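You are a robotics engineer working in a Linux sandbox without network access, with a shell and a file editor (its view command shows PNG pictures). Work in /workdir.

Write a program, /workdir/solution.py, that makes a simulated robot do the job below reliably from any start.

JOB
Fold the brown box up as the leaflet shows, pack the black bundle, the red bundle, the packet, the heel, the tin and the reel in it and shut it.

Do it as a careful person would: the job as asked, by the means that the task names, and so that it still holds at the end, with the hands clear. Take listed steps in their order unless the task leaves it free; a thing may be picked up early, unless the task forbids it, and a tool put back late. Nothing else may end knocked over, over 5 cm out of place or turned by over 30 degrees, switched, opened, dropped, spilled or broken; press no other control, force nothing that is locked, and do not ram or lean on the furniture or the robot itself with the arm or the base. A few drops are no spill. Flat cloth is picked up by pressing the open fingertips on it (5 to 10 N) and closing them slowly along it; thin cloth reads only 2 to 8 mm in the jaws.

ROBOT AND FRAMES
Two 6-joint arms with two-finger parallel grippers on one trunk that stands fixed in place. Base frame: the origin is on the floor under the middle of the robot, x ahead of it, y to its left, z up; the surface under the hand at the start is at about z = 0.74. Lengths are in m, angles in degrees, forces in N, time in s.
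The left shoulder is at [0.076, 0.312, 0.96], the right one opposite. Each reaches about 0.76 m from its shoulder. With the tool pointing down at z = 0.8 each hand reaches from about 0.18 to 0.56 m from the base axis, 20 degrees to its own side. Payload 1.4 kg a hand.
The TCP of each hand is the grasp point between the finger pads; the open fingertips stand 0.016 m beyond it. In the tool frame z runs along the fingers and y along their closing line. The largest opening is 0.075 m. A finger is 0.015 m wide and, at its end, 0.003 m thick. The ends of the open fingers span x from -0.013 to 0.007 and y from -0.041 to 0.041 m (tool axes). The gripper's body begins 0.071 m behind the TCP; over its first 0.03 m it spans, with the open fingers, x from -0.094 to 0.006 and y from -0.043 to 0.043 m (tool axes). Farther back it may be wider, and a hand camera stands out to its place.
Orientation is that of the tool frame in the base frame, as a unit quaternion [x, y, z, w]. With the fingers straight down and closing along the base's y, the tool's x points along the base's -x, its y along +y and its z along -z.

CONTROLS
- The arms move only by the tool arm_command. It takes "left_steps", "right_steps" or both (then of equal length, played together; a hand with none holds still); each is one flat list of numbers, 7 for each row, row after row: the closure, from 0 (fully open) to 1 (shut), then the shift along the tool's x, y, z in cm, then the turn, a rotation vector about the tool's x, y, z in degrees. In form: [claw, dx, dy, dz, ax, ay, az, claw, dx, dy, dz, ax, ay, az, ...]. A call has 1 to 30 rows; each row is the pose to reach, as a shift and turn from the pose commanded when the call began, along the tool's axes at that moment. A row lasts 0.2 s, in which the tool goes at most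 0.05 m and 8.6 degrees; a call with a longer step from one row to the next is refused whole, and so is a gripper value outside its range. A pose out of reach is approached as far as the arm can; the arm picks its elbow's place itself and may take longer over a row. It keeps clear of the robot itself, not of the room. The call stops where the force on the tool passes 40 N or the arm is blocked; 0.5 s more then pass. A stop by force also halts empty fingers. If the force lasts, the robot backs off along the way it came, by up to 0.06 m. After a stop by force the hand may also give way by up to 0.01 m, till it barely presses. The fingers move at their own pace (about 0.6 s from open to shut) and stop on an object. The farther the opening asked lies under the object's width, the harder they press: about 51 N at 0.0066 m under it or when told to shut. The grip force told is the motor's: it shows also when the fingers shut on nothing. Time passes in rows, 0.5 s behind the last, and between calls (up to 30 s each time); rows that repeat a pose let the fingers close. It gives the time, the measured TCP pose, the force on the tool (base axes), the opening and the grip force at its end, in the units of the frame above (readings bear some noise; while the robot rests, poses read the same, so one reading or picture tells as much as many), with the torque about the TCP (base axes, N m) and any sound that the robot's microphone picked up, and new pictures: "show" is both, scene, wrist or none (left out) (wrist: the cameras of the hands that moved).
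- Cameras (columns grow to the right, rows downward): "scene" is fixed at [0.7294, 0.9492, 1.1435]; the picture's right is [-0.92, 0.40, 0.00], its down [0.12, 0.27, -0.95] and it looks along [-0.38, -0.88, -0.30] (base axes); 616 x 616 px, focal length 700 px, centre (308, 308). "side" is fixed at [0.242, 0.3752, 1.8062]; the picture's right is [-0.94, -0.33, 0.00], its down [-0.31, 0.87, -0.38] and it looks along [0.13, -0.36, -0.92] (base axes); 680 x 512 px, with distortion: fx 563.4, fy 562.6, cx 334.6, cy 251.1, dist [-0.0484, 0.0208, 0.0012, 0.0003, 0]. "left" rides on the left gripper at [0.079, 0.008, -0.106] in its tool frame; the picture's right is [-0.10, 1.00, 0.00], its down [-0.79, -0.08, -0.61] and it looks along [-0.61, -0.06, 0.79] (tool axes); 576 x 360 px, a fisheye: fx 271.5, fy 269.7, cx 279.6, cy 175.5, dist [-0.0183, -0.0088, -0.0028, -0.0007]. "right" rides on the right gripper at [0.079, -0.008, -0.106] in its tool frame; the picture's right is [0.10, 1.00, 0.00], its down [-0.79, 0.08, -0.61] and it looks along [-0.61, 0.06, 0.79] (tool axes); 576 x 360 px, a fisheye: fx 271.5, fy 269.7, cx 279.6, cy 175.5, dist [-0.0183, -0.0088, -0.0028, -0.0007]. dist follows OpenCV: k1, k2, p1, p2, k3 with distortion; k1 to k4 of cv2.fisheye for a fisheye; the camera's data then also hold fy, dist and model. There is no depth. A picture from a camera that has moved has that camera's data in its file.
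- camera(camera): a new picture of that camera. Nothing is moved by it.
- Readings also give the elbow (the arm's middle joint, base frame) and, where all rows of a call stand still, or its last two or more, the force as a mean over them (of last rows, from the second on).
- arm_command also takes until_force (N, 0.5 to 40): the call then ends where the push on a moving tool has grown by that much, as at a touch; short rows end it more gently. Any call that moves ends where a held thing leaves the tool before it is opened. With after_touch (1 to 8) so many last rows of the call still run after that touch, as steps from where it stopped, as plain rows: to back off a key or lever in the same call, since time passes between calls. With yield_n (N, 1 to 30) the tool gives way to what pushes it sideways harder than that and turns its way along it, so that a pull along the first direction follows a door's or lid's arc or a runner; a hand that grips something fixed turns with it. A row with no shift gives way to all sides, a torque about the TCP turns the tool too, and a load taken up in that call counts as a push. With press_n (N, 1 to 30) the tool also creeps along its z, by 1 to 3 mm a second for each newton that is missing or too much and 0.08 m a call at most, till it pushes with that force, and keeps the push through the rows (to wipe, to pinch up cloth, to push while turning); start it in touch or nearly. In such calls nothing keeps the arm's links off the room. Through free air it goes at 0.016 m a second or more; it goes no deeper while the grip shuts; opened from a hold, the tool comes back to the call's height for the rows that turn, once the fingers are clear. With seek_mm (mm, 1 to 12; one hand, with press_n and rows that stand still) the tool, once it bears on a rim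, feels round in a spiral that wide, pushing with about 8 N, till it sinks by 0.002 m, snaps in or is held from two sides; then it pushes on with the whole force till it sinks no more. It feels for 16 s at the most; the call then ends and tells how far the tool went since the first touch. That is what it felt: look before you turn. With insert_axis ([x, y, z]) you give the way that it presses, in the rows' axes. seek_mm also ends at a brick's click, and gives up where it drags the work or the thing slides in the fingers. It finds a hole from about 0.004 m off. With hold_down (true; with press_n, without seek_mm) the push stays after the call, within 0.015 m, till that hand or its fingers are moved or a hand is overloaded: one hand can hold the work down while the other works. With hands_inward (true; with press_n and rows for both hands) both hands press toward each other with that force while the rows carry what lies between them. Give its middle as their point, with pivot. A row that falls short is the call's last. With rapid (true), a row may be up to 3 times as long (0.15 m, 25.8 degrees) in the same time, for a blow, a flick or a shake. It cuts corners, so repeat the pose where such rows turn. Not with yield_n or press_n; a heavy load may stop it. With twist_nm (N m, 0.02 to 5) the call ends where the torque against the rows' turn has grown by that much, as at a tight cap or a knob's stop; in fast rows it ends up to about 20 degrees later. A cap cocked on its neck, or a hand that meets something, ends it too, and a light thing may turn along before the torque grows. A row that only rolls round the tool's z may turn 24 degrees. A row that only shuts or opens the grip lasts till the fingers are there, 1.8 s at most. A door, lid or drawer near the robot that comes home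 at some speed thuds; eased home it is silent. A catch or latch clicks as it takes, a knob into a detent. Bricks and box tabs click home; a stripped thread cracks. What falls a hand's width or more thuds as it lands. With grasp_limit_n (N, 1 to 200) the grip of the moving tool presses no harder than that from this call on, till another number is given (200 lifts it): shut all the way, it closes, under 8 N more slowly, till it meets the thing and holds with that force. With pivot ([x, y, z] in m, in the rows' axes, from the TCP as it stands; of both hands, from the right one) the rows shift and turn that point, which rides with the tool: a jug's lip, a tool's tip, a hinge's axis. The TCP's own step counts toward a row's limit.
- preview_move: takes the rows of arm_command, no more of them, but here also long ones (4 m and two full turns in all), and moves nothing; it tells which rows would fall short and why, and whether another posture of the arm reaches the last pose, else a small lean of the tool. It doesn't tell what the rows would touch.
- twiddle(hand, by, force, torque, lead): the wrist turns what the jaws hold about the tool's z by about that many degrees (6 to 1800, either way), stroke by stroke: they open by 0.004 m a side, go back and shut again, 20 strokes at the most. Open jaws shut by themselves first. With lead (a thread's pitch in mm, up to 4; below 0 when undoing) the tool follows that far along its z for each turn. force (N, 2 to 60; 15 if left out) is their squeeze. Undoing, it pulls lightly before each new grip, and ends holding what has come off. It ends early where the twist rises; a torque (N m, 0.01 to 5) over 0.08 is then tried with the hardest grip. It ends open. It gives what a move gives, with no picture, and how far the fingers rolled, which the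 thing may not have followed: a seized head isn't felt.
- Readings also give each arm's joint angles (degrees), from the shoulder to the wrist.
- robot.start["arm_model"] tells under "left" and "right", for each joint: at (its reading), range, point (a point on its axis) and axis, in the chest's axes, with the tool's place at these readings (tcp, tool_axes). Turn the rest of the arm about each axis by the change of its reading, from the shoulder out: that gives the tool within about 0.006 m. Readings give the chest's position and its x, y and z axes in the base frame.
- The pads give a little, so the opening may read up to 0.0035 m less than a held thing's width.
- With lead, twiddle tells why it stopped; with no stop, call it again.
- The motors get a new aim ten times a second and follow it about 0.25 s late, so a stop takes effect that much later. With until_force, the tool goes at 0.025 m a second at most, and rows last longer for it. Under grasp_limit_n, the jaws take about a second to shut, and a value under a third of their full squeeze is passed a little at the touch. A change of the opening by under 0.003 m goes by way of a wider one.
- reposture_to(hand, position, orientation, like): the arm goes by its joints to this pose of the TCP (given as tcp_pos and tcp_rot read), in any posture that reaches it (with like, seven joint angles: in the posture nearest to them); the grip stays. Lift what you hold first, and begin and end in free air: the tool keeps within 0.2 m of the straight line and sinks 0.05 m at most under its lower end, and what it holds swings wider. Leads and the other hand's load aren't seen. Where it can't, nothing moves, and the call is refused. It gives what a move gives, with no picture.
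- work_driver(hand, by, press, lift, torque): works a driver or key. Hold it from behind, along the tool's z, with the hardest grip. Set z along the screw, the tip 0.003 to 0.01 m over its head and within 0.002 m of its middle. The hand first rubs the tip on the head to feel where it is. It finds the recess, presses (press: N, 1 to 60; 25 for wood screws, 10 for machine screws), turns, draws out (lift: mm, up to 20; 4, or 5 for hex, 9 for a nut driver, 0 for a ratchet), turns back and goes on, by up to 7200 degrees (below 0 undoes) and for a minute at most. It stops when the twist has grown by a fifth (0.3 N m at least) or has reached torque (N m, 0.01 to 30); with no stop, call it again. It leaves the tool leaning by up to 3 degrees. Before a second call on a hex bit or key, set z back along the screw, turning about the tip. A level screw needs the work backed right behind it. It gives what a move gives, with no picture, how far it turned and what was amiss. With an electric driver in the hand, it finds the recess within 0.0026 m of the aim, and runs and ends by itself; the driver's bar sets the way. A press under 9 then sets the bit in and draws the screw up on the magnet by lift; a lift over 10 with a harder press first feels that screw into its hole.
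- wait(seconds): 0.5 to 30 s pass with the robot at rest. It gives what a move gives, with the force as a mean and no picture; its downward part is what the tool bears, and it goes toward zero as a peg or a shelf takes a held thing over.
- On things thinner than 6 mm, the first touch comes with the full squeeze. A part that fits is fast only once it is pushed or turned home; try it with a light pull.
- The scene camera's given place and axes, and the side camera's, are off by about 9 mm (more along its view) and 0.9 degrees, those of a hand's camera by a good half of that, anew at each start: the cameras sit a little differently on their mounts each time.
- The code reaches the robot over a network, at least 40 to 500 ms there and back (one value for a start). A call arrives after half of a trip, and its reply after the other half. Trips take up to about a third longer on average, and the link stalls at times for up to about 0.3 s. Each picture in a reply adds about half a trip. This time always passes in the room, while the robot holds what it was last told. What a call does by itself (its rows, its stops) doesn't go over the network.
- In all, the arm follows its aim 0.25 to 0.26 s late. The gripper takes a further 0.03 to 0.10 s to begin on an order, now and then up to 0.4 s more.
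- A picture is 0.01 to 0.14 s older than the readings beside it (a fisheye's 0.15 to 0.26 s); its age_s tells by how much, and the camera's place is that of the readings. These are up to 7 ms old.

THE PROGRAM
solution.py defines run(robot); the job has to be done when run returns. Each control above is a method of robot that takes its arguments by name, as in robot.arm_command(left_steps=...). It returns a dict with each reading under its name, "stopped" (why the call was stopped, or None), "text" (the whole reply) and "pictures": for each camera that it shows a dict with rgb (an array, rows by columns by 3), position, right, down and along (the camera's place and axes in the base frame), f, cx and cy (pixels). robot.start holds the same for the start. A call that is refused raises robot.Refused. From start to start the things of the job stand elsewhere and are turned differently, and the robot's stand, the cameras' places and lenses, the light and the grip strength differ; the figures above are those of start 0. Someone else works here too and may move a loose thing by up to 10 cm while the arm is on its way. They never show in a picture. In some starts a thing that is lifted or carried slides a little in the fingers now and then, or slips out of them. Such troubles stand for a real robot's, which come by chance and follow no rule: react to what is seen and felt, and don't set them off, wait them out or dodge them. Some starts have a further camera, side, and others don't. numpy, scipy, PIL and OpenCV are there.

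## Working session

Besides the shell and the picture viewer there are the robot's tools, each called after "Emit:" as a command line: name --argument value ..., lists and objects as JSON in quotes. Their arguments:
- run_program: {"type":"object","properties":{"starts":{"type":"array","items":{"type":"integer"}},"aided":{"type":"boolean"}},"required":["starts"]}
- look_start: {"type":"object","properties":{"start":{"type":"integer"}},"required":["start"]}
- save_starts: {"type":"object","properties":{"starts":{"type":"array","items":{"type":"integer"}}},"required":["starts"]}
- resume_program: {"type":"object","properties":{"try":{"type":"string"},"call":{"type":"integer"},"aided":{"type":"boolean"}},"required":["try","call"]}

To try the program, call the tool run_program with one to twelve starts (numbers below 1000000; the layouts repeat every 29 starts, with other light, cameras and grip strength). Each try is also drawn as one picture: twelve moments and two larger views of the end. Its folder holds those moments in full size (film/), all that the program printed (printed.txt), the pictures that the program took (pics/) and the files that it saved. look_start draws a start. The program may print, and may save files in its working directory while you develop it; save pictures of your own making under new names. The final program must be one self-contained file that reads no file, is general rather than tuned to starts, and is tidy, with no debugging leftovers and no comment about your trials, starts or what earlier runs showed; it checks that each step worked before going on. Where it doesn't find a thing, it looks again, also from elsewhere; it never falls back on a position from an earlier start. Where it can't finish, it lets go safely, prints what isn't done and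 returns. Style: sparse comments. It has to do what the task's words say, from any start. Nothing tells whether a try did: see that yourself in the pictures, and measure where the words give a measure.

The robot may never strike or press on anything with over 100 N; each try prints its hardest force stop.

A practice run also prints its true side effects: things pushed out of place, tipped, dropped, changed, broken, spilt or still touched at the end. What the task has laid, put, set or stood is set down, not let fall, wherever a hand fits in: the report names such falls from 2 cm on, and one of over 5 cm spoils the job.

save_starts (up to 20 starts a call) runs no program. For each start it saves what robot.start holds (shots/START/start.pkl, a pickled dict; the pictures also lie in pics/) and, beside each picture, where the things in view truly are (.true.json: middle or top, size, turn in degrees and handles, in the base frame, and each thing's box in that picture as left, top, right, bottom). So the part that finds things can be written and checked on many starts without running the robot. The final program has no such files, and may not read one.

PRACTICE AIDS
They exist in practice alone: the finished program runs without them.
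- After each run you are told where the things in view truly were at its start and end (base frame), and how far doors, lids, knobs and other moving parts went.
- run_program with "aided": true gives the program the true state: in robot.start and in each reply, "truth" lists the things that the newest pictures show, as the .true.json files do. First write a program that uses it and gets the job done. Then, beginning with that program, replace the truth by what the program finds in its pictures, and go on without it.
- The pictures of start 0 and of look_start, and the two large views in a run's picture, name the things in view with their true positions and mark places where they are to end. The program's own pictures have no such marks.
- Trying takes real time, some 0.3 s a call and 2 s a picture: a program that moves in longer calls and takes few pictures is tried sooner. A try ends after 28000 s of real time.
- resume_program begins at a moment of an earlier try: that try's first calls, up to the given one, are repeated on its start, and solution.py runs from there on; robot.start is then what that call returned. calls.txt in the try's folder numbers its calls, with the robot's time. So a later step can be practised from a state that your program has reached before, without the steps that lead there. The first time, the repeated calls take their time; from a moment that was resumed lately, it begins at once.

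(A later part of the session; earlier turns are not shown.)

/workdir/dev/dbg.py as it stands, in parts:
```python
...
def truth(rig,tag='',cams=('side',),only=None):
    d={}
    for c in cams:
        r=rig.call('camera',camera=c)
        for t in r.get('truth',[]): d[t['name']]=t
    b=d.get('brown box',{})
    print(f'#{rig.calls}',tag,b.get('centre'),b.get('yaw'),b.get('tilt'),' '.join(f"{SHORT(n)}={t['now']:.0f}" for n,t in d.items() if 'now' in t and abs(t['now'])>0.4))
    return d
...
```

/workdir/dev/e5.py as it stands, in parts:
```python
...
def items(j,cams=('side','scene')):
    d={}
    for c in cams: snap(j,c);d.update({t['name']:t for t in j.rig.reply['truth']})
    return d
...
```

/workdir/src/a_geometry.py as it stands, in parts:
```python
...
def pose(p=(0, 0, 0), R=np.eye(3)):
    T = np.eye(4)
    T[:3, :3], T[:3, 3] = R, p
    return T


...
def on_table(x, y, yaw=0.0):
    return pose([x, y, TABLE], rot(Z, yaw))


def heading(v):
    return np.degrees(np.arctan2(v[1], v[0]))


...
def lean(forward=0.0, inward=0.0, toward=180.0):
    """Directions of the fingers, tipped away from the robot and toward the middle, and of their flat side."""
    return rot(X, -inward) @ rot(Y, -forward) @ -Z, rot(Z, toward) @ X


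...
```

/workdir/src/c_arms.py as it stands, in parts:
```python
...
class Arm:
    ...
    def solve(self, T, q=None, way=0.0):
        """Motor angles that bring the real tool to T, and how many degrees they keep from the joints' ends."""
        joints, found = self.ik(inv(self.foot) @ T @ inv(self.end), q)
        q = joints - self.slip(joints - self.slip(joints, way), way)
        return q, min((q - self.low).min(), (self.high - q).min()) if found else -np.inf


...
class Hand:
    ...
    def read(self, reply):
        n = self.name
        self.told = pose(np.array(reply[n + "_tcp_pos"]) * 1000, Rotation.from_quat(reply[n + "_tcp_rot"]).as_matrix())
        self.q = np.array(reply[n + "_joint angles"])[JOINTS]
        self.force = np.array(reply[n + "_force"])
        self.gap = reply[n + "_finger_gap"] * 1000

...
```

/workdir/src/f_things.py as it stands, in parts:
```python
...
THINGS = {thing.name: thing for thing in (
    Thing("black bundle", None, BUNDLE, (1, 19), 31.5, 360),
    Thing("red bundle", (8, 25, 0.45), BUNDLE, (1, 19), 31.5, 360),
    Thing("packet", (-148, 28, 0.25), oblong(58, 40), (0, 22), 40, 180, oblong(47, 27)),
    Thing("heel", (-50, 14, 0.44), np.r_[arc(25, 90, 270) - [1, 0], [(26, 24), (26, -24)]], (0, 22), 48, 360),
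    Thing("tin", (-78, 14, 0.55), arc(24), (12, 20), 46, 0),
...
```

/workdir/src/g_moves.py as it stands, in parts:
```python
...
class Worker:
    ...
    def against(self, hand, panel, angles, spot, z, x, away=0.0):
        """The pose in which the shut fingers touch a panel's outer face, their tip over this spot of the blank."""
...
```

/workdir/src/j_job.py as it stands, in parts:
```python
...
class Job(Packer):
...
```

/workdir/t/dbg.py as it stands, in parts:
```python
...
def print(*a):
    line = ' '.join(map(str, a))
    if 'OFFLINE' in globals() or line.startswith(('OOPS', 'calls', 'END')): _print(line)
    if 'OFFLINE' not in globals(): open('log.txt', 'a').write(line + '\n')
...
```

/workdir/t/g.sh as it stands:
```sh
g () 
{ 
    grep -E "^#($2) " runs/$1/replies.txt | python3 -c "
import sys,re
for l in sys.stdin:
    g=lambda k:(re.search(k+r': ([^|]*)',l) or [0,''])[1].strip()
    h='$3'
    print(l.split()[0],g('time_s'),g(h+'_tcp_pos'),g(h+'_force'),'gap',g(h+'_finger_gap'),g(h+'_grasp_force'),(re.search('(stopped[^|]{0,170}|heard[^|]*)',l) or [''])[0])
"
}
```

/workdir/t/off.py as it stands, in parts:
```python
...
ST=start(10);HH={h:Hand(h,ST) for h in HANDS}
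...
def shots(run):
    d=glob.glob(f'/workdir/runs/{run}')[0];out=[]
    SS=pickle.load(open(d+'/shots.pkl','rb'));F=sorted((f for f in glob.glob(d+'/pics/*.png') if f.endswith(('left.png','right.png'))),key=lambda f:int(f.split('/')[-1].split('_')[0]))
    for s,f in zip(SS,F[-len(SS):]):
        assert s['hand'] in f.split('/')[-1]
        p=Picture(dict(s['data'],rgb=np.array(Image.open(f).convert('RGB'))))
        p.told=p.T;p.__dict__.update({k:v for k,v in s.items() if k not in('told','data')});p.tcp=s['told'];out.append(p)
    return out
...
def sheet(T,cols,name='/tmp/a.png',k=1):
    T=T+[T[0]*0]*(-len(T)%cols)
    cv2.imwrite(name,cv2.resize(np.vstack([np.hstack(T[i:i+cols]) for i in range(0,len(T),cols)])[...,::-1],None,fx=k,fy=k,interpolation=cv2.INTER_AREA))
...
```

```bash
cd /workdir && for s in 14 6 21 25; do echo == $s; sed -n '/ lower_lid  g/,$p' runs/088_start$s/log.txt | cut -c1-150 | sed 's/top=[0-9]*([-+0-9?]*) //; s/[LR][fb]ear=[0-9]*([-+0-9?]*) *//g' | head -36; done
```

```text
== 14
#603 lower_lid  g0.0/0.0 (406,-3) y28 t0 flap=76 lid=61
#605 look bend_flap lr n68 s0.94 box err [3, -1, 0] -0 lid=61(-1) 
     fol l 2.9 [40 49 75][43 77] r 0.0 [-82 -41 108][-81 108] back=91 lid=62 flap=76 [405.  -3.]
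#608 look bend_flap lr n64 s0.91 box err [1, -2, 0] -0 
     fol l 2.7 [41 49 76][43 77] r 0.0 [-84 -37 102][-82 103] back=91 lid=63 flap=76 [405.  -3.]
#611 look bend_flap lr n64 s0.93 box err [1, -2, 0] -0 
     fol l 2.8 [42 48 76][41 75] r 0.2 [-77 -42 100][-76  99] back=91 lid=63 flap=76 [405.  -3.]
     fol l 3.0 [42 48 74][41 75] r 0.5 [-74 -39  98][-73  98] back=91 lid=63 flap=78 [405.  -3.]
     fol l 3.4 [42 48 73][41 75] r 0.9 [-71 -38  96][-69  97] back=91 lid=64 flap=86 [405.  -3.]
     fol l 3.8 [42 48 73][41 75] r 1.4 [-68 -39  95][-65  97] back=91 lid=65 flap=93 [405.  -3.]
     fol l 4.2 [42 48 73][41 75] r 1.9 [-63 -41  95][-60  97] back=90 lid=66 flap=104 [406.  -3.]
#618 look bend_flap lr n70 s0.95 box err [0, -2, 0] -1 flap=104(-15) 
     fol l 4.7 [41 48 72][41 75] r 2.7 [-61 -36 105][-57 107] back=90 lid=66 flap=99 [406.  -3.]
     fol l 4.7 [42 47 73][41 75] r 3.3 [-61 -36 104][-57 107] back=89 lid=68 flap=95 [406.  -3.]
#622 look bend_flap lr n67 s0.94 box err [0, -3, 0] -1 flap=95(+3) 
     fol l 2.2 [43 48 75][43 78] r 0.0 [-81 -37 104][-80 104] back=90 lid=64 flap=83 [406.  -3.]
     fol l 2.0 [43 47 76][43 78] r 0.0 [-107  -37  106][-108  104] back=90 lid=63 flap=83 [406.  -3.]
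#624 bend_flap  g0.0/0.0 (406,-3) y28 t0 lid=63 flap=83
#626 look bend_flap lr n67 s0.94 box err [2, -1, 0] -1 flap=83(+1) 
     fol l 1.8 [42 46 77][43 77] r 0.0 [-81 -41  98][-80  99] back=89 lid=62 flap=83 [406.  -3.]
#629 look bend_flap lr n67 s0.93 box err [0, -2, 0] -0 
     fol l 1.9 [44 45 77][43 77] r 0.0 [-78 -41 107][-78 103] back=89 lid=61 flap=83 [406.  -3.]
#632 look bend_flap lr n66 s0.92 box err [0, -2, 0] -1 
     fol l 1.9 [44 46 76][42 77] r 0.3 [-72 -39 100][-71 100] back=89 lid=61 flap=84 [406.  -3.]
     fol l 2.3 [44 46 76][42 77] r 0.6 [-70 -39  98][-68 100] back=89 lid=62 flap=89 [406.  -3.]
     fol l 2.6 [44 46 76][42 77] r 0.7 [-66 -40  99][-65 100] back=89 lid=61 flap=95 [406.  -3.]
     fol l 3.0 [43 46 74][42 77] r 1.3 [-66 -40  96][-62 101] back=89 lid=63 flap=96 [406.  -3.]
     fol l 3.4 [44 47 75][42 77] r 1.7 [-61 -40 100][-59 101] back=89 lid=61 flap=103 [406.  -3.]
#639 look bend_flap lr n60 s0.97 box err [0, -1, 0] -1 flap=104(-54?) 
     fol l 3.9 [43 45 75][42 77] r 2.1 [-60 -37 102][-57 105] back=89 lid=63 flap=104 [406.  -3.]
     fol l 3.9 [43 45 75][42 77] r 2.4 [-59 -36 102][-57 105] back=89 lid=63 flap=105 [406.  -3.]
#643 look bend_flap lr n71 s0.93 box err [0, -3, 0] -1 back=89(+4) lid=63(-5) flap=105(-20)
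     fol l 4.6 [42 48 75][42 77] r 2.9 [-58 -40 109][-56 109] back=88 lid=66 flap=100 [406.  -3.]
     fol l 4.6 [42 48 75][42 77] r 3.3 [-57 -39 109][-56 109] back=88 lid=66 flap=96 [406.  -3.]
#647 look bend_flap lr n69 s0.95 box err [1, -4, 0] -1 flap=96(+3)
     fol l 1.5 [42 46 75][43 78] r 0.0 [-78 -36 105][-80 104] back=91 lid=64 flap=83 [406.  -3.]
== 6
#573 lower_lid  g0.0/0.1 (393,-14) y26 t0 lid=58 flap=74
#575 look bend_flap lr n83 s0.93 box err [2, 0, 0] 0 lid=58(-1) 
     fol l 3.2 [45 48 77][44 78] r 0.0 [-79 -41 116][-79 115] back=91 lid=57 flap=74 [393. -14.]
#578 look bend_flap lr n69 s0.95 box err [1, -1, 0] 0 
     fol l 3.3 [45 48 78][44 78] r 0.0 [-76 -42 125][-77 120] back=91 lid=56 flap=74 [393. -14.]
#581 look bend_flap lr n70 s0.95 box err [1, -1, 0] 0 
     fol l 3.3 [43 49 76][44 79] r 0.0 [-71 -40 116][-71 115] back=91 lid=59 flap=74 [393. -14.]
     fol l 3.7 [43 48 76][44 79] r 0.2 [-68 -41 113][-68 113] back=91 lid=59 flap=75 [393. -14.]
     fol l 4.1 [43 49 74][44 79] r 0.3 [-64 -40 113][-64 112] back=91 lid=62 flap=76 [393. -14.]
     fol l 4.5 [42 48 75][44 79] r 1.2 [-64 -41 110][-59 111] back=90 lid=63 flap=84 [393. -14.]
     fol l 4.8 [43 48 75][44 79] r 2.2 [-60 -40 109][-55 110] back=88 lid=65 flap=93 [393. -14.]
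#588 look bend_flap lr n78 s0.96 box err [0, -1, 0] -0 flap=93(+4) 
     fol l 2.9 [43 47 75][43 78] r 0.0 [-79 -38 108][-80 104] back=90 lid=65 flap=83 [393. -14.]
     fol l 2.6 [43 47 75][43 78] r 0.0 [-105  -40  110][-108  104] back=90 lid=64 flap=83 [393. -14.]
#590 bend_flap  g0.0/0.1 (393,-14) y26 t0 lid=64 flap=83
#592 look bend_flap lr n72 s0.92 box err [1, -1, 0] 1 flap=83(+2) 
     fol l 2.2 [42 46 75][43 77] r 0.0 [-80 -40  97][-81  95] back=90 lid=62 flap=83 [393. -14.]
#595 look bend_flap lr n73 s0.92 box err [0, -1, 0] 0 
     fol l 1.9 [43 47 75][43 77] r 0.0 [-79 -40  97][-80  98] back=91 lid=61 flap=83 [393. -14.]
#598 look bend_flap lr n71 s0.92 box err [1, -1, 0] 0 
     fol l 2.2 [45 46 76][42 76] r 0.4 [-75 -40  96][-72  97] back=90 lid=61 flap=84 [393. -14.]
     fol l 2.5 [44 46 76][42 76] r 0.8 [-72 -39  95][-69  97] back=90 lid=61 flap=88 [393. -14.]
     fol l 2.8 [44 46 76][42 76] r 1.0 [-67 -39  96][-66  97] back=90 lid=60 flap=95 [393. -14.]
     fol l 3.1 [43 46 75][42 76] r 1.6 [-67 -40  96][-63  98] back=90 lid=60 flap=96 [393. -14.]
     fol l 3.4 [43 46 74][42 76] r 2.0 [-62 -41  97][-60  98] back=90 lid=61 flap=105 [393. -14.]
#605 look bend_flap lr n60 s0.97 box err [0, -1, 0] 0 flap=105(-53?) 
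     fol l 3.9 [44 46 75][42 76] r 2.2 [-60 -41  99][-58 100] back=90 lid=61 flap=108 [393. -14.]
     fol l 4.0 [44 46 75][42 76] r 2.3 [-59 -39  99][-58 100] back=90 lid=62 flap=108 [393. -14.]
#609 look bend_flap lr n62 s0.93 box err [2, -1, 0] 0 flap=108(-57) 
     fol l 4.6 [43 46 74][42 76] r 2.8 [-61 -40 101][-57 106] back=90 lid=61 flap=108 [393. -14.]
     fol l 4.8 [44 46 75][42 76] r 3.3 [-59 -40 107][-57 106] back=90 lid=60 flap=109 [393. -14.]
#613 look bend_flap lr n62 s0.95 box err [2, -1, 0] 0 flap=109(-58?) 
     fol l 5.3 [43 47 74][42 76] r 3.5 [-58 -40 107][-57 108] back=90 lid=60 flap=109 [393. -14.]
     fol l 5.3 [43 47 74][42 76] r 3.7 [-58 -40 107][-57 108] back=89 lid=61 flap=109 [393. -14.]
#617 look bend_flap lr n59 s0.95 box err [1, -1, 0] 0 flap=109(-53?) 
     fol l 1.9 [46 46 77][43 78] r 0.0 [-83 -37 106][-80 104] back=90 lid=58 flap=83 [393. -14.]
== 21
#595 lower_lid  g0.1/0.1 (404,-4) y29 t0 flap=73 lid=59
#597 look bend_flap lr n79 s0.95 box err [3, 0, 0] 0 lid=59(-2)
     fol l 1.5 [43 49 74][43 78] r 0.0 [-78 -44 117][-79 114] back=91 lid=63 flap=73 [404.  -4.]
#600 look bend_flap lr n66 s0.93 box err [2, 0, 0] -0 
     fol l 1.1 [43 49 75][43 78] r 0.0 [-85 -40 102][-84 103] back=91 lid=63 flap=73 [404.  -4.]
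#603 look bend_flap lr n69 s0.95 box err [2, 0, 0] 0 
     fol l 1.3 [44 48 75][41 75] r 0.1 [-78 -42  98][-78  98] back=90 lid=62 flap=76 [404.  -5.]
     fol l 1.5 [43 48 72][41 75] r 0.3 [-75 -41  97][-74  97] back=91 lid=64 flap=78 [404.  -5.]
     fol l 1.9 [42 48 72][41 75] r 0.3 [-70 -41  98][-70  96] back=91 lid=65 flap=83 [404.  -5.]
     fol l 2.2 [42 48 72][41 75] r 0.9 [-68 -42  96][-66  95] back=90 lid=65 flap=89 [404.  -5.]
     fol l 2.6 [42 48 73][41 75] r 1.5 [-64 -41  95][-61  95] back=90 lid=66 flap=98 [404.  -5.]
#610 look bend_flap lr n68 s0.94 box err [2, 0, 0] 0 flap=99(+1) 
#610 bend_flap  g0.1/0.1 (404,-5) y29 t0 flap=99 lid=66
     fol l 2.8 [44 48 70][39 71] r 1.9 [-66 -40  86][-65  85] back=nan lid=68 flap=100 [404.  -5.]
     fol l 3.0 [45 48 68][38 69] r 1.7 [-65 -40  81][-66  80] back=nan lid=71 flap=102 [404.  -5.]
     fol l 2.8 [43 48 65][37 68] r 1.7 [-67 -39  74][-67  74] back=nan lid=75 flap=102 [404.  -5.]
     fol l 2.8 [43 48 64][37 66] r 1.5 [-66 -39  71][-68  69] back=nan lid=77 flap=102 [405.  -5.]
     fol l 2.6 [42 48 62][36 64] r 1.3 [-67 -39  64][-68  63] back=nan lid=80 flap=102 [405.  -5.]
     fol l 2.6 [42 48 61][36 63] r 1.2 [-68 -39  58][-69  57] back=nan lid=82 flap=102 [405.  -4.]
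     fol l 2.6 [42 48 60][35 61] r 1.1 [-68 -39  53][-69  51] back=nan lid=84 flap=102 [405.  -4.]
     fol l 2.6 [41 48 58][35 59] r 1.0 [-68 -39  50][-69  49] back=nan lid=85 flap=100 [405.  -4.]
     fol l 2.6 [43 48 59][35 61] r 0.0 [-77 -40  61][-80  56] back=nan lid=86 flap=92 [404.  -5.]
     fol l 2.6 [42 48 57][35 58] r 0.0 [-96 -40  94][-100   88] back=87 lid=87 flap=91 [404.  -5.]
     fol l 2.6 [41 48 54][34 56] r 0.0 [-99 -38  88][-100   88] back=87 lid=90 flap=89 [404.  -5.]
#624 tuck_flap  g0.1/0.1 (404,-5) y29 t0 flap=89 lid=91
   RESYNC 627 right
#629 look shut lr n165 s0.99 box err [3, 2, 0] -0 
     fol r 0.3 [-49  58  69][-50  68] back=nan lid=91 flap=89 [404.  -5.]
     fol r 0.5 [-53  57  56][-50  55] back=nan lid=92 flap=88 [404.  -5.]
     fol r 0.8 [-53  58  49][-50  48] back=nan lid=94 flap=86 [404.  -5.]
     fol r 1.8 [-52  58  48][-50  44] back=nan lid=95 flap=85 [404.  -5.]
     fol r 3.2 [-52  58  48][-50  42] back=nan lid=95 flap=85 [404.  -5.]
     fol r 4.4 [-53  58  47][-50  42] back=nan lid=95 flap=85 [404.  -5.]
#637    waited (405,-5) y29 t0 flap=85 Rwing=90 lid=95
#639    waited (405,-5) y29 t0 lid=95 flap=85 Rwing=90
#639 press_lid  g75.2/0.0 (405,-5) y29 t0 lid=95 flap=85
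== 25
#636 lower_lid  g0.0/0.1 (390,-11) y29 t0 lid=60 flap=75
#638 look bend_flap lr n74 s0.94 box err [3, 0, 0] -1 lid=60(-1) Lside=90(-5) 
     fol l 2.9 [40 46 76][43 77] r 0.0 [-80 -41 109][-81 108] back=91 lid=61 flap=75 [390. -11.]
#641 look bend_flap lr n73 s0.94 box err [2, 0, 0] -1 inner=98(+5) Lside=90(-5) 
     fol l 3.0 [43 46 78][43 77] r 0.0 [-80 -39 107][-81 107] back=91 lid=61 flap=75 [390. -11.]
#644 look bend_flap lr n73 s0.91 box err [2, -1, 0] -1 inner=98(+5) Lside=90(-5) 
     fol l 3.0 [41 47 76][42 76] r 0.2 [-77 -40 101][-75 103] back=90 lid=61 flap=76 [390. -11.]
     fol l 3.4 [40 46 76][42 76] r 0.3 [-73 -41 101][-72 102] back=91 lid=62 flap=80 [390. -11.]
     fol l 3.8 [40 47 75][42 76] r 0.7 [-70 -40  98][-68 101] back=91 lid=63 flap=87 [390. -11.]
     fol l 4.1 [41 46 75][42 76] r 1.2 [-67 -40  98][-64 100] back=90 lid=62 flap=95 [390. -11.]
     fol l 4.5 [40 47 74][42 76] r 1.7 [-63 -41  97][-59 100] back=90 lid=63 flap=106 [390. -11.]
#651 look bend_flap lr n75 s0.96 box err [0, -1, 0] -1 flap=106(+3) 
#651 bend_flap  g0.0/0.1 (390,-11) y29 t0 flap=106 lid=63
     fol l 4.5 [39 46 72][40 73] r 1.9 [-65 -36  89][-63  91] back=90 lid=69 flap=100 [390. -11.]
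     fol l 4.7 [42 46 71][39 71] r 1.6 [-64 -36  85][-65  84] back=nan lid=73 flap=100 [390. -11.]
     fol l 4.6 [41 46 67][38 69] r 1.5 [-66 -37  77][-66  78] back=nan lid=77 flap=98 [390. -11.]
     fol l 4.8 [41 46 67][37 67] r 1.3 [-66 -37  72][-67  71] back=nan lid=79 flap=97 [390. -11.]
     fol l 4.5 [40 46 62][36 65] r 1.2 [-68 -36  63][-68  65] back=nan lid=85 flap=93 [390. -11.]
     fol l 4.5 [40 46 61][36 63] r 1.1 [-67 -37  59][-69  58] back=nan lid=86 flap=92 [390. -11.]
     fol l 4.5 [40 47 61][35 61] r 1.0 [-68 -38  53][-69  51] back=nan lid=88 flap=92 [391. -10.]
     fol l 4.6 [40 48 59][35 60] r 0.7 [-66 -37  52][-69  49] back=nan lid=88 flap=96 [391. -10.]
     fol l 4.5 [39 47 58][35 61] r 0.0 [-76 -40  59][-80  56] back=nan lid=90 flap=89 [390. -10.]
     fol l 4.5 [39 47 58][35 58] r 0.0 [-95 -39  93][-100   88] back=87 lid=91 flap=88 [390. -10.]
     fol l 4.5 [39 48 54][34 56] r 0.0 [-98 -37  89][-100   88] back=88 lid=93 flap=nan [390. -10.]
#665 tuck_flap  g0.0/0.1 (390,-10) y29 t0 flap=86
   RESYNC 668 right
#670 look shut lr n163 s0.99 box err [2, -2, 0] -0 
     fol r 0.3 [-49  59  69][-50  68] back=nan lid=94 flap=86 [390. -10.]
     fol r 0.2 [-52  59  54][-50  55] back=nan lid=94 flap=86 [390. -10.]
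     fol r 0.9 [-49  58  51][-50  48] back=nan lid=94 flap=86 [390. -10.]
     fol r 2.1 [-50  58  48][-50  44] back=nan lid=95 flap=85 [390. -10.]
     fol r 3.6 [-50  58  47][-50  42] back=nan lid=95 flap=85 [390. -10.]
     fol r 5.2 [-50  58  47][-50  42] back=nan lid=95 flap=85 [390. -10.]
#678    waited (390,-10) y29 t0 flap=85 Rwing=91 lid=95
#680    waited (390,-10) y29 t0 lid=95 Rwing=91 flap=85
#680 press_lid  g75.0/0.0 (390,-10) y29 t0 lid=95 flap=85
```

```bash
cd /workdir && cat runs/088_start7/log.txt | cut -c1-170 | tail -24; sed -n '/saved h/,$p' runs/088_start19/log.txt | cut -c1-170 | head -40; ls runs/088_start7 runs/088_start7/pics | head -60
```

```text
#74 look calibrate lr n173 s0.99 box err [0, 0, 0] -0 
#83 drag left reel g59.9/74.8 (410,-48) y-26 t0 
#91 pick left reel g32.6/74.8 (410,-48) y-26 t0 
#96 set_down left g41.5/74.8 (410,-48) y-26 t0 
#102 pick left packet g39.6/74.8 (410,-48) y-26 t0 
#107 set_down left g48.3/74.8 (410,-48) y-26 t0 
#110 look prepare lr n175 s0.99 box err [0, 0, 0] 0 
#114 look slide_blank lr n70 s0.97 box err [0, -1, 0] -0 
#121 look slide_blank lr n53 s1.00 box err [-2, -1, 0] 0 
#129 look slide_blank lr n58 s1.00 box err [-2, -1, 0] -1 
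#129 slide_blank  g0.0/0.0 (360,-31) y-1 t0 
#140 look prepare lr n181 s1.00 box err [-1, 0, 0] -1 
#152 drag left black bundle g0.0/74.9 (354,-35) y-3 t0 
#157 pick left black bundle g59.4/74.9 (354,-35) y-3 t0 
#162 pick left black bundle g59.3/74.9 (354,-35) y-3 t0 
#167 pick left black bundle g59.4/74.9 (354,-35) y-3 t0 
#172 pick left black bundle g59.7/74.9 (354,-35) y-3 t0 
#177 pick left black bundle g59.4/74.9 (354,-35) y-3 t0 
#182 pick left black bundle g59.5/74.9 (354,-35) y-3 t0 
#187 pick left black bundle g59.7/74.9 (354,-35) y-3 t0 
OOPS Failed('the black bundle could not be moved') ['stages:2199', 'prepare:1782', 'clear_away:1771', 'bring:1694']
calls 187 pics 69 real 347 cpu 46 start 04:51:09
== saved h at call 412 t None
#415 look take_front lr n150 s0.96 box err [-3, 2, 0] -0 Lfear=90(-5) Rfear=90(-5)
#418 look take_front lr n125 s0.96 box err [-3, 1, 0] 1 Lfear=90(-5) Rfear=90(-5)
#418 take_front left g8.8/74.7 (350,-13) y1 t0 Lbear=98 back=28
#425 look ensure lr n154 s0.99 box err [-1, -2, 0] 1 Lfear=90(-5)
#433 pick left black bundle g32.6/74.7 (345,-20) y-28 t0 
#435 look slot lr n108 s1.00 box err [-2, 0, 0] 1 Lfear=90(-6) Rfear=90(-6)
   STOP 436 ['left'] stopped in row 11 (left hand): the held thing left the tool; the commanded pose  [356.   4.  75.]
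#439 look slot lr n125 s0.93 box err [-3, 0, 0] 1 Lfear=90(-6)
#440 !! set_down the left hand missed its grip (345,-20) y-28 t0 top=81 inner=98 front=90 Lside=90 Lbear=98 Lfear=90 back=27 Rbear=99
  RECOVER 440 the left hand missed its grip ['bring', 'set_down', 'check_grip']
#458 drag left black bundle g0.0/74.7 (345,-20) y-28 t0 
#472 drag left black bundle g0.0/74.7 (345,-20) y-28 t0 
#486 drag left black bundle g0.0/74.7 (345,-20) y-28 t0 
#500 drag left black bundle g0.0/74.7 (345,-20) y-28 t0 
#514 drag left black bundle g0.2/74.7 (345,-20) y-28 t0 
#528 drag left black bundle g0.0/74.7 (345,-20) y-28 t0 
#542 drag left black bundle g0.0/74.7 (345,-20) y-28 t0 
OOPS Failed('the black bundle could not be moved') ['stages:2201', 'fill:2007', '_pk2:2184', 'pack:1801', 'bring:1694']
calls 542 pics 195 real 1049 cpu 107 start 04:52:03
runs/088_start7:
calls.txt
film
film.png
log.txt
pics
printed.txt
replies.txt
shots.pkl
solution.py

runs/088_start7/pics:
000_left.json
000_left.png
000_right.json
000_right.png
000_scene.json
000_scene.png
000_side.json
000_side.png
002_left.json
002_left.png
003_right.json
003_right.png
006_left.json
006_left.png
007_right.json
007_right.png
009_left.json
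009_left.png
010_right.json
010_right.png
013_left.json
013_left.png
014_right.json
014_right.png
017_left.json
017_left.png
019_left.json
019_left.png
021_left.json
021_left.png
024_left.json
024_left.png
026_left.json
026_left.png
029_left.json
029_left.png
031_left.json
031_left.png
034_left.json
034_left.png
036_left.json
036_left.png
039_left.json
039_left.png
041_left.json
041_left.png
043_left.json
043_left.png
```

```bash
cd /workdir && cat t/off.py; cat t/grips.py
```

```text
OFFLINE=1
import pickle,json,glob,sys
exec(''.join(open(f).read() for f in sorted(glob.glob('/workdir/src/*.py')))+open('/workdir/t/dbg.py').read())
from PIL import Image
from scipy.spatial import cKDTree
def start(s): return pickle.load(open(f'/workdir/shots/{s}/start.pkl','rb'))
ST=start(10);HH={h:Hand(h,ST) for h in HANDS}
def things(s):
    d={}
    for f in glob.glob(f'/workdir/shots/{s}/pics/*.true.json'):
        for t in json.load(open(f))['things']: d[t['name']]=t
    return d
def shots(run):
    d=glob.glob(f'/workdir/runs/{run}')[0];out=[]
    SS=pickle.load(open(d+'/shots.pkl','rb'));F=sorted((f for f in glob.glob(d+'/pics/*.png') if f.endswith(('left.png','right.png'))),key=lambda f:int(f.split('/')[-1].split('_')[0]))
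    for s,f in zip(SS,F[-len(SS):]):
        assert s['hand'] in f.split('/')[-1]
        p=Picture(dict(s['data'],rgb=np.array(Image.open(f).convert('RGB'))))
        p.told=p.T;p.__dict__.update({k:v for k,v in s.items() if k not in('told','data')});p.tcp=s['told'];out.append(p)
    return out
def _grid(lo,hi,d=6):
    return np.stack(np.meshgrid(*[np.linspace(a,b,max(2,int((b-a)/d)+1)) for a,b in zip(lo,hi)]),-1).reshape(-1,3)
def _cyl(a,b,r,d=8):
    u=unit(b-a);v=unit(np.cross(u,[.3,.5,.8]));w=np.cross(u,v);t=np.linspace(0,1,int(np.linalg.norm(b-a)/d)+2);ph=np.linspace(0,2*np.pi,int(6.3*r/d)+4)
    return (a+t[:,None,None]*(b-a)+r*(np.cos(ph)[:,None]*v+np.sin(ph)[:,None]*w)).reshape(-1,3)
_F=[]
for z in np.r_[15,12,np.arange(9,-70,-4)]:
    xl=np.interp(-z,[-15,-9.5,2,22,43,55,60,70],[-3,-8,-17,-30,-50,-75,-94,-94]);t=np.interp(-z,[-15,-12,0,12,20,50,70],[2,3.1,5.3,7.4,10.5,23,25])
    for x in np.linspace(7,xl,max(2,int((7-xl)/4))): _F+=[(x,0,z),(x,t*np.interp(x,[-94,7],[.5,1]),z)]
_F=np.array(_F)
def cloud(h,T,gap,q=None):
    arm=HH[h].arm;q,room=arm.solve(T,q);_,P,A=arm.chain(q)
    F=_F+[0,gap/2,0];F=np.r_[F,F*[1,-1,1]]
    C={'tip':F[F[:,2]>-10],'finger':F[F[:,2]<=-10],'body':np.r_[_grid([-94,-43,-95],[6,43,-71],8),_cyl(np.array([-44,0,-95.]),np.array([-44,0,-205.]),31)],
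       'cam':np.r_[_grid([78,-20,-138],[108,20,-104]),_cyl(np.array([-14,0,-131.]),np.array([80,0,-127.]),5)]}
    C={k:apply(T,v) for k,v in C.items()}
    c=apply(T,[-44,0,-172.]);out=A[4]*np.sign(A[4]@(P[4]-c))
    C['wrist']=np.r_[_cyl(c+out*35,c+out*100,36),_cyl(P[3]-A[3]*35,P[3]+A[3]*35,35),_cyl(P[3],P[2],30,14)]
    return C,q,room
def panel_dist(P,B,angles):
    out={}
    for n,F in frames(angles).items():
        v=apply(inv(B@F),P)-[0,0,MID];O=np.array(PANELS[n][3],float);E=np.roll(O,-1,0)-O
        t=np.clip(((v[:,None,:2]-O)*E).sum(-1)/(E*E).sum(-1),0,1);d=np.linalg.norm(v[:,None,:2]-O-t[...,None]*E,axis=-1).min(1)
        out[n]=np.hypot(np.where(depth_in(O,v)>0,0,d),v[:,2]).min()-MID
    return out
def check(tag,B,angles,near=12,**hands):
    cl={};s=tag
    for h,(T,gap) in hands.items():
        C,q,room=cloud(h,T,gap);cl[h]=np.concatenate(list(C.values()));s+=f' | {h[0].upper()} room {room:.0f}'+(f' q{q.round()}' if room<8 else '')
        for k,P in C.items():
            d=np.linalg.norm(np.maximum(np.abs(P-[40,0,830])-[120,420,30],0),axis=1).min()
            if d<near+8: s+=f' {k}-PLATE {d:.0f}'
            if k!='tip' and P[:,2].min()-740<near: s+=f' {k}-table {P[:,2].min()-740:.0f}'
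            for n,d in panel_dist(P,B,angles).items():
                if d<(near if k!='tip' else 3): s+=f' {k}-{SHORT(n)} {d:.0f}'
    if len(cl)==2: s+=f" | apart {cKDTree(cl['left']).query(cl['right'])[0].min():.0f}"
    print(s);return cl
def overlay(pic,C,angles,k=2,col=(255,0,0),im=None):
    im=cv2.resize(pic.rgb,None,fx=k,fy=k,interpolation=cv2.INTER_CUBIC) if im is None else im
    for n,F in frames(angles).items():
        O=np.array(PANELS[n][3],float);O=np.concatenate([np.linspace(a,b,12) for a,b in zip(O,np.roll(O,-1,0))])
        u=(pic.project(apply(F,np.c_[O,O[:,0]*0+MID]),C)+.5)*k-.5;cv2.polylines(im,[np.int32(u*16)],True,col,1,cv2.LINE_AA,4)
    return im
def sheet(T,cols,name='/tmp/a.png',k=1):
    T=T+[T[0]*0]*(-len(T)%cols)
    cv2.imwrite(name,cv2.resize(np.vstack([np.hstack(T[i:i+cols]) for i in range(0,len(T),cols)])[...,::-1],None,fx=k,fy=k,interpolation=cv2.INTER_AREA))
def old_shots(run):
    S=pickle.load(open(glob.glob(f'/workdir/runs/{run}*/shots.pkl')[0],'rb'));out=[];A=dict.fromkeys(HINGES,0.);B=None
    for i,s in enumerate(S):
        near=[t for u in S if abs(u['call']-s['call'])<=3 and all(apart(u['hands'][h][0],s['hands'][h][0])[0]<1 for h in HANDS) for t in u['truth']]
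        known=set()
        for t in near:
            if 'now' in t: A[KEY(t['name'])]=t['now'];known.add(KEY(t['name']))
            if t['name']=='brown box': b=t;B=pose(np.array(b['centre'])*1000,rot(Z,b['yaw']+90)@rot(Y,-b['tilt']*(b['tilt']>3)))@pose(-1.2*Z);known.add('box')
        if s['C'] is not None:
            p=Picture(s['pic']);p.T=s['C'];p.hand=s['cam'];p.A=dict(A);p.B=B;p.known=known;p.call=s['call'];p.truth={t['name']:t for t in s['truth']};p.gap=s['hands'][p.hand][1];p.tool=s['hands'][p.hand][0];out.append(p)
    return out
def white_of(P):
    c=np.concatenate([np.log(cv2.blur(p.rgb,(3,3))[:230:2,40:-40:2].reshape(-1,3)+3.) for p in P]);t=c[:,::2]-c[:,1:2];t=t[c[:,1]>np.log(60)]
    m=CARD.copy()
    for r in (.16,.1,.06,.04,.04): m=np.median(t[np.linalg.norm(t-m,axis=1)<r],0)
    return m-CARD
def draw_fit(F,i=0,k=2):
    p=F.pictures[i];im=cv2.resize(p.rgb,None,fx=k,fy=k,interpolation=cv2.INTER_CUBIC);im[cv2.resize(p.free,None,fx=k,fy=k)<.5]//=2
    e=F.edges()[i]
    if len(e.index):
        sc=e.score(np.tile([-.7,0,.7],(len(e.index),1))).max(1)
        for px,o,s in zip(e.px,e.outline,sc):
            u=np.int32(((px+.5)*k-.5)*16);cv2.line(im,tuple(map(int,u[0])),tuple(map(int,u[-1])),((0,200,0) if o else (0,80,255)) if s>.35 else ((255,0,0) if o else (255,0,255)),1,cv2.LINE_AA,4)
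    return im
def cal_shots(s):
    B,c=pickle.load(open('/workdir/t/cal073.pkl','rb'))[s];P=shots(f'073_start{s}');st=start(s);H={h:Hand(h,st) for h in HANDS}
    for h in HANDS: H[h].mount=c[h][0];H[h].arm.set_error(c[h][1])
    for p in P:
        T=H[p.hand].arm.real(p.q,p.way);p.T=T@c[p.hand][0];p.tip=apply(T,TIP);p.develop(c[p.hand][2],c[p.hand][0])
    return B,P
YAW0={'black bundle':90,'red bundle':90,'packet':0,'heel':90,'tin':0,'reel':0}
_SC={}
def relook(run,call,**over):
    P=_SC.get(run) or _SC.setdefault(run,shots(run));n0=[p for p in P if p.call==call][0].look[0];Q=[p for p in P if getattr(p,'look',[None])[0]==n0]
    for p in Q:
        m,e,w=p.cal[p.hand];p.tip=apply(p.T@inv(m),TIP);p.develop(w,m)
    j=Worker.__new__(Worker);j.box,j.angles,j.doubt=Q[0].look[1][0],dict(Q[0].look[1][1]),dict(Q[0].look[1][2]);it={p.hand:p for p in Q};j.picture=it.get
    s=_look(j,*it,**{**Q[0].look[2],**over});tr={}
    for p in Q: tr.update(p.truth)
    s.true={KEY(n):t['now'] for n,t in tr.items() if 'now' in t};s.prior=Q[0].look[1];s.j=j;return s
import sys,re,glob
for d in sorted(glob.glob('/workdir/runs/'+sys.argv[1])):
    try: L=open(d+'/replies.txt').read().split('\n')
    except OSError: continue
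    R=[]
    for l in L:
        g=lambda k:(re.search(k+r': ([^|]*)',l) or [0,''])[1].strip()
        if g('left_finger_gap'): R.append((l.split()[0],{h:(float(g(h+'_finger_gap'))*1000,float(g(h+'_grasp_force')),eval(g(h+'_tcp_pos'))[2]*1000-740) for h in('left','right')}))
    for h in('left','right'):
        for i in range(1,len(R)-1):
            a,b,c=R[i-1][1][h],R[i][1][h],R[i+1][1][h]
            if a[0]>1 and a[1]>15 and b[1]<0.5*a[1] and b[0]<a[0]+1.5 and not 7<a[0]<11 or a[0]>1 and a[1]>15 and b[0]<a[0]-1.5 and not 7<a[0]<22:
                print(d[-12:],h[0],R[i][0],*['%.1f/%.0fN z%.0f ->'%v for v in(a,b,c)])
```

```bash
cd /workdir && cat > /tmp/v1.py <<'E'
exec(open('/workdir/t/off.py').read())
P=shots('088_start7')
Q=[p for p in P if 130<p.call<160]
print([(p.call,p.hand) for p in Q])
for p in Q[:7]:
    print(p.call,{n:(np.round(np.array(t['centre'])*1000).tolist(),t['tilt']) for n,t in p.truth.items() if n in THINGS})
sheet([p.rgb for p in Q if p.hand=='left'][:9],3)
E
python3 /tmp/v1.py | cut -c1-330; . t/g.sh; g 088_start19 "4(29|3[0-9]|40)" left; python3 t/grips.py '088_*' | head -20;  python3 t/grips.py '087_*' | head
```

```text
[(131, 'left'), (132, 'right'), (134, 'left'), (135, 'right'), (137, 'left'), (138, 'right'), (139, 'left'), (140, 'right'), (142, 'left'), (154, 'left'), (159, 'left')]
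131 {'black bundle': ([660.0, 104.0, 750.0], 0), 'red bundle': ([295.0, -308.0, 750.0], 0), 'packet': ([302.0, 187.0, 751.0], 0), 'heel': ([389.0, -306.0, 751.0], 0), 'tin': ([665.0, -325.0, 750.0], 0), 'reel': ([491.0, 172.0, 755.0], 0)}
132 {'black bundle': ([660.0, 104.0, 750.0], 0), 'red bundle': ([295.0, -308.0, 750.0], 0), 'packet': ([302.0, 187.0, 751.0], 0), 'heel': ([389.0, -306.0, 751.0], 0), 'tin': ([665.0, -325.0, 750.0], 0), 'reel': ([491.0, 172.0, 755.0], 0)}
134 {'black bundle': ([660.0, 104.0, 750.0], 0), 'red bundle': ([295.0, -308.0, 750.0], 0), 'packet': ([302.0, 187.0, 751.0], 0), 'heel': ([389.0, -306.0, 751.0], 0), 'tin': ([665.0, -325.0, 750.0], 0), 'reel': ([491.0, 172.0, 755.0], 0)}
135 {'black bundle': ([660.0, 104.0, 750.0], 0), 'red bundle': ([295.0, -308.0, 750.0], 0), 'packet': ([302.0, 187.0, 751.0], 0), 'heel': ([389.0, -306.0, 751.0], 0), 'tin': ([665.0, -325.0, 750.0], 0), 'reel': ([491.0, 172.0, 755.0], 0)}
137 {'black bundle': ([660.0, 104.0, 750.0], 0), 'red bundle': ([295.0, -308.0, 750.0], 0), 'packet': ([302.0, 187.0, 751.0], 0), 'heel': ([389.0, -306.0, 751.0], 0), 'tin': ([665.0, -325.0, 750.0], 0), 'reel': ([491.0, 172.0, 755.0], 0)}
138 {'black bundle': ([660.0, 104.0, 750.0], 0), 'red bundle': ([295.0, -308.0, 750.0], 0), 'packet': ([302.0, 187.0, 751.0], 0), 'heel': ([389.0, -306.0, 751.0], 0), 'tin': ([665.0, -325.0, 750.0], 0), 'reel': ([491.0, 172.0, 755.0], 0)}
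139 {'black bundle': ([660.0, 104.0, 750.0], 0), 'red bundle': ([295.0, -308.0, 750.0], 0), 'packet': ([302.0, 187.0, 751.0], 0), 'heel': ([389.0, -306.0, 751.0], 0), 'tin': ([665.0, -325.0, 750.0], 0), 'reel': ([491.0, 172.0, 755.0], 0)}
#430 953.7 [0.3213, 0.1927, 0.8111] [-1.6, 0.9, 0.0] gap 0.0597 0.0 
#431 956.0 [0.3198, 0.1935, 0.755] [-0.7, 0.7, 5.2] gap 0.0597 0.2 
#432 959.0 [0.3246, 0.192, 0.761] [-0.2, -0.5, 0.3] gap 0.0321 31.9 
#433 960.5 [0.3251, 0.1906, 0.7885] [-0.2, -0.2, -1.4] gap 0.0326 0.7 
#436 965.0 [0.3537, -0.0018, 0.8294] [-0.3, 0.6, -0.6] gap 0.0 0.0 stopped in row 11 (left hand): the held thing left the tool; the commanded pose is now the measured one

#437 965.8 [0.3538, -0.0029, 0.829] [0.6, -0.8, 0.3] gap 0.0 0.0 
#440 967.8 [0.3544, -0.0026, 0.8329] [-3.2, 1.2, -0.1] gap 0.0 0.1 
s/088_start1 l #165 42.1/53N z21 -> 30.0/0N z24 -> 30.0/0N z36 ->
s/088_start1 l #182 42.2/53N z21 -> 30.3/0N z30 -> 30.3/0N z33 ->
s/088_start1 l #199 42.4/54N z21 -> 35.4/0N z24 -> 30.3/0N z38 ->
/088_start14 l #407 39.6/31N z20 -> 22.6/0N z44 -> 0.0/22N z47 ->
/088_start19 l #149 42.0/50N z20 -> 35.3/0N z22 -> 30.6/0N z34 ->
/088_start19 l #433 32.1/32N z21 -> 32.6/1N z48 -> 0.0/0N z89 ->
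/088_start20 r #197 42.1/52N z16 -> 29.4/0N z18 -> 29.4/0N z34 ->
/088_start20 r #214 42.1/53N z16 -> 35.3/0N z25 -> 30.7/0N z30 ->
/088_start25 l #167 42.1/51N z16 -> 34.4/2N z19 -> 29.8/0N z35 ->
/087_start14 l #313 15.5/43N z38 -> 15.9/13N z37 -> 15.9/13N z35 ->
/087_start14 r #186 42.0/51N z26 -> 35.5/0N z29 -> 30.0/0N z34 ->
s/087_start2 r #187 42.2/56N z20 -> 35.2/1N z22 -> 30.6/0N z38 ->
s/087_start2 r #203 42.5/26N z18 -> 32.6/0N z28 -> 29.4/0N z28 ->
/087_start21 l #302 16.4/50N z44 -> 16.8/14N z42 -> 16.9/14N z41 ->
/087_start21 l #308 15.5/53N z45 -> 16.0/14N z44 -> 16.0/14N z42 ->
/087_start21 l #314 15.2/54N z46 -> 15.7/14N z44 -> 15.7/14N z42 ->
/087_start21 l #320 14.1/55N z45 -> 14.2/14N z43 -> 14.1/13N z40 ->
/087_start21 l #359 6.5/26N z57 -> 2.8/10N z49 -> 2.8/10N z46 ->
/087_start23 r #187 42.0/50N z16 -> 29.9/0N z20 -> 29.9/0N z34 ->
```

View /tmp/a.png

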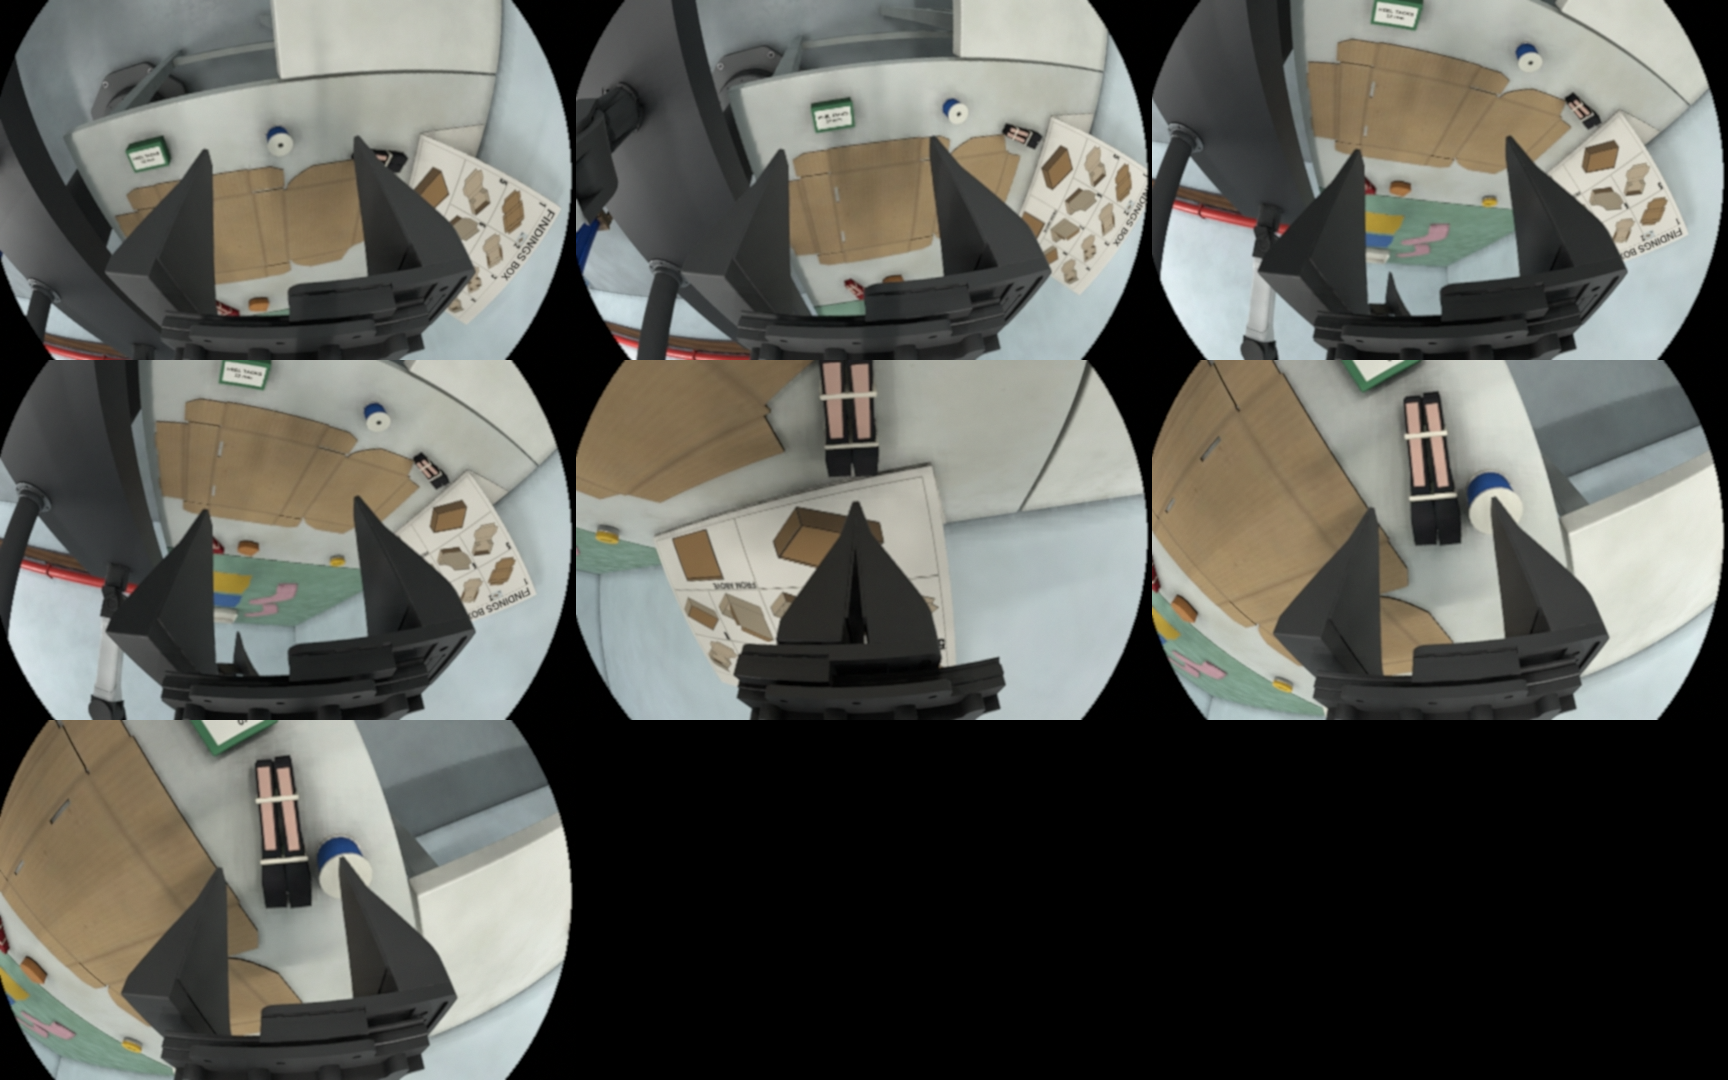

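```bash
cd /workdir
grep -h "take_front.*back=\|flap_in\|carry left flap" runs/088_*/log.txt | grep -o "carry left flap.*" | cut -c1-120 | tail -12; python3 - <<'E'
import pickle,glob
exec(open('/workdir/t/off.py').read())
for d in sorted(glob.glob('/workdir/runs/088_*/p.pkl')):
    a=pickle.load(open(d,'rb'))[0];print(d[-18:],a['box'][:2,3].round(),round(heading(a['box'][:3,0])),a['home'][:2,3].round(),{k:round(a['angles'][k]) for k in('back','lid','flap')})
class _R:
    start=ST
j=Job(_R())
def margin(T):
    q,room=j.hands['left'].arm.solve(T);return room if room==-np.inf else min(room,q[2]-18)
for fw,inw,spot,back_off in ((-18,52,215,75),(-18,52,200,55),(-8,52,200,55),(0,52,200,55),(-8,58,200,55),(-8,52,190,55)):
    out=[]
    for x,y,yaw in ((390,-10,23),(405,0,28),(420,10,23),(420,-15,23),(420,0,34)):
        j.box=on_table(x,y,yaw);row=[]
        for back,lid in ((15,15),(20,18),(28,20)):
            T=j.against('left','lid',dict(back=back,lid=lid),(spot,80),*lean(fw,inw,180),12)[0]
            row.append(min(margin(T),margin(T@pose(-back_off*Z))))
        out.append(' '.join('%4.0f'%v for v in row))
    print(fw,inw,spot,back_off,'|',' | '.join(out))
E
```

```text
carry left flap g2.2/8.7 (339,-11) y15 t0 flap=139 lid=24 Lwing=91
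carry left flap g1.9/8.8 (346,-12) y15 t0 flap=74 lid=24 Lwing=91
carry left flap g2.1/8.4 (342,-11) y15 t0 flap=138 lid=24 Lwing=91
carry left flap g1.9/8.5 (349,-11) y14 t0 flap=74 lid=25 Lwing=91
carry left flap g2.0/8.4 (350,-3) y16 t0 flap=138 lid=25 Lwing=90
carry left flap g2.0/8.5 (357,-2) y16 t1 flap=74 lid=25 Lwing=90
carry left flap g2.1/8.6 (334,-8) y16 t0 flap=139 lid=22 Lwing=90
carry left flap g2.0/8.7 (342,-8) y15 t0 flap=75 lid=22 Lwing=90
carry left flap g1.9/8.9 (350,2) y15 t0 flap=139 lid=25 Lwing=91
carry left flap g1.9/8.9 (356,2) y14 t0 flap=75 lid=24 Lwing=91
carry left flap g2.0/8.7 (338,-10) y14 t0 flap=140 lid=20 Lwing=91
carry left flap g2.2/8.8 (346,-9) y13 t0 flap=75 lid=20 Lwing=91
s/088_start1/p.pkl [391.  -7.] 24 [355. -20.] {'back': 19, 'lid': 24, 'flap': 75}
/088_start13/p.pkl [389.   1.] 25 [355.  25.] {'back': 21, 'lid': 24, 'flap': 75}
/088_start14/p.pkl [402.  -8.] 28 [355. -30.] {'back': 20, 'lid': 18, 'flap': 76}
/088_start20/p.pkl [389. -15.] 24 [355. -30.] {'back': 21, 'lid': 24, 'flap': 74}
/088_start21/p.pkl [386. -15.] 24 [355. -23.] {'back': 23, 'lid': 25, 'flap': 75}
/088_start25/p.pkl [385. -16.] 24 [355. -30.] {'back': 25, 'lid': 19, 'flap': 78}
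s/088_start4/p.pkl [386.  -1.] 23 [355.  30.] {'back': 20, 'lid': 23, 'flap': 74}
s/088_start6/p.pkl [387. -11.] 24 [355. -14.] {'back': 23, 'lid': 21, 'flap': 75}
-18 52 215 75 | -inf -inf -inf | -inf -inf   10 | -inf -inf -inf | -inf -inf -inf |   26   26   27
-18 52 200 55 | -inf -inf   13 |   20   21   23 | -inf -inf -inf | -inf -inf -inf |   34   34   34
-8 52 200 55 |   36   36   36 |   37   37   37 |   27   30   35 |   30   34   37 |   38   38   38
0 52 200 55 |   40   40   40 |   41   41   41 |   39   39   39 |   40   40   40 |   43   43   43
-8 58 200 55 |   30   30   31 |   31   31   31 |   30   30   30 |   31   31   31 |   32   32   32
-8 52 190 55 |   36   36   36 |   37   37   37 |   33   35   36 |   36   37   37 |   38   38   38
```

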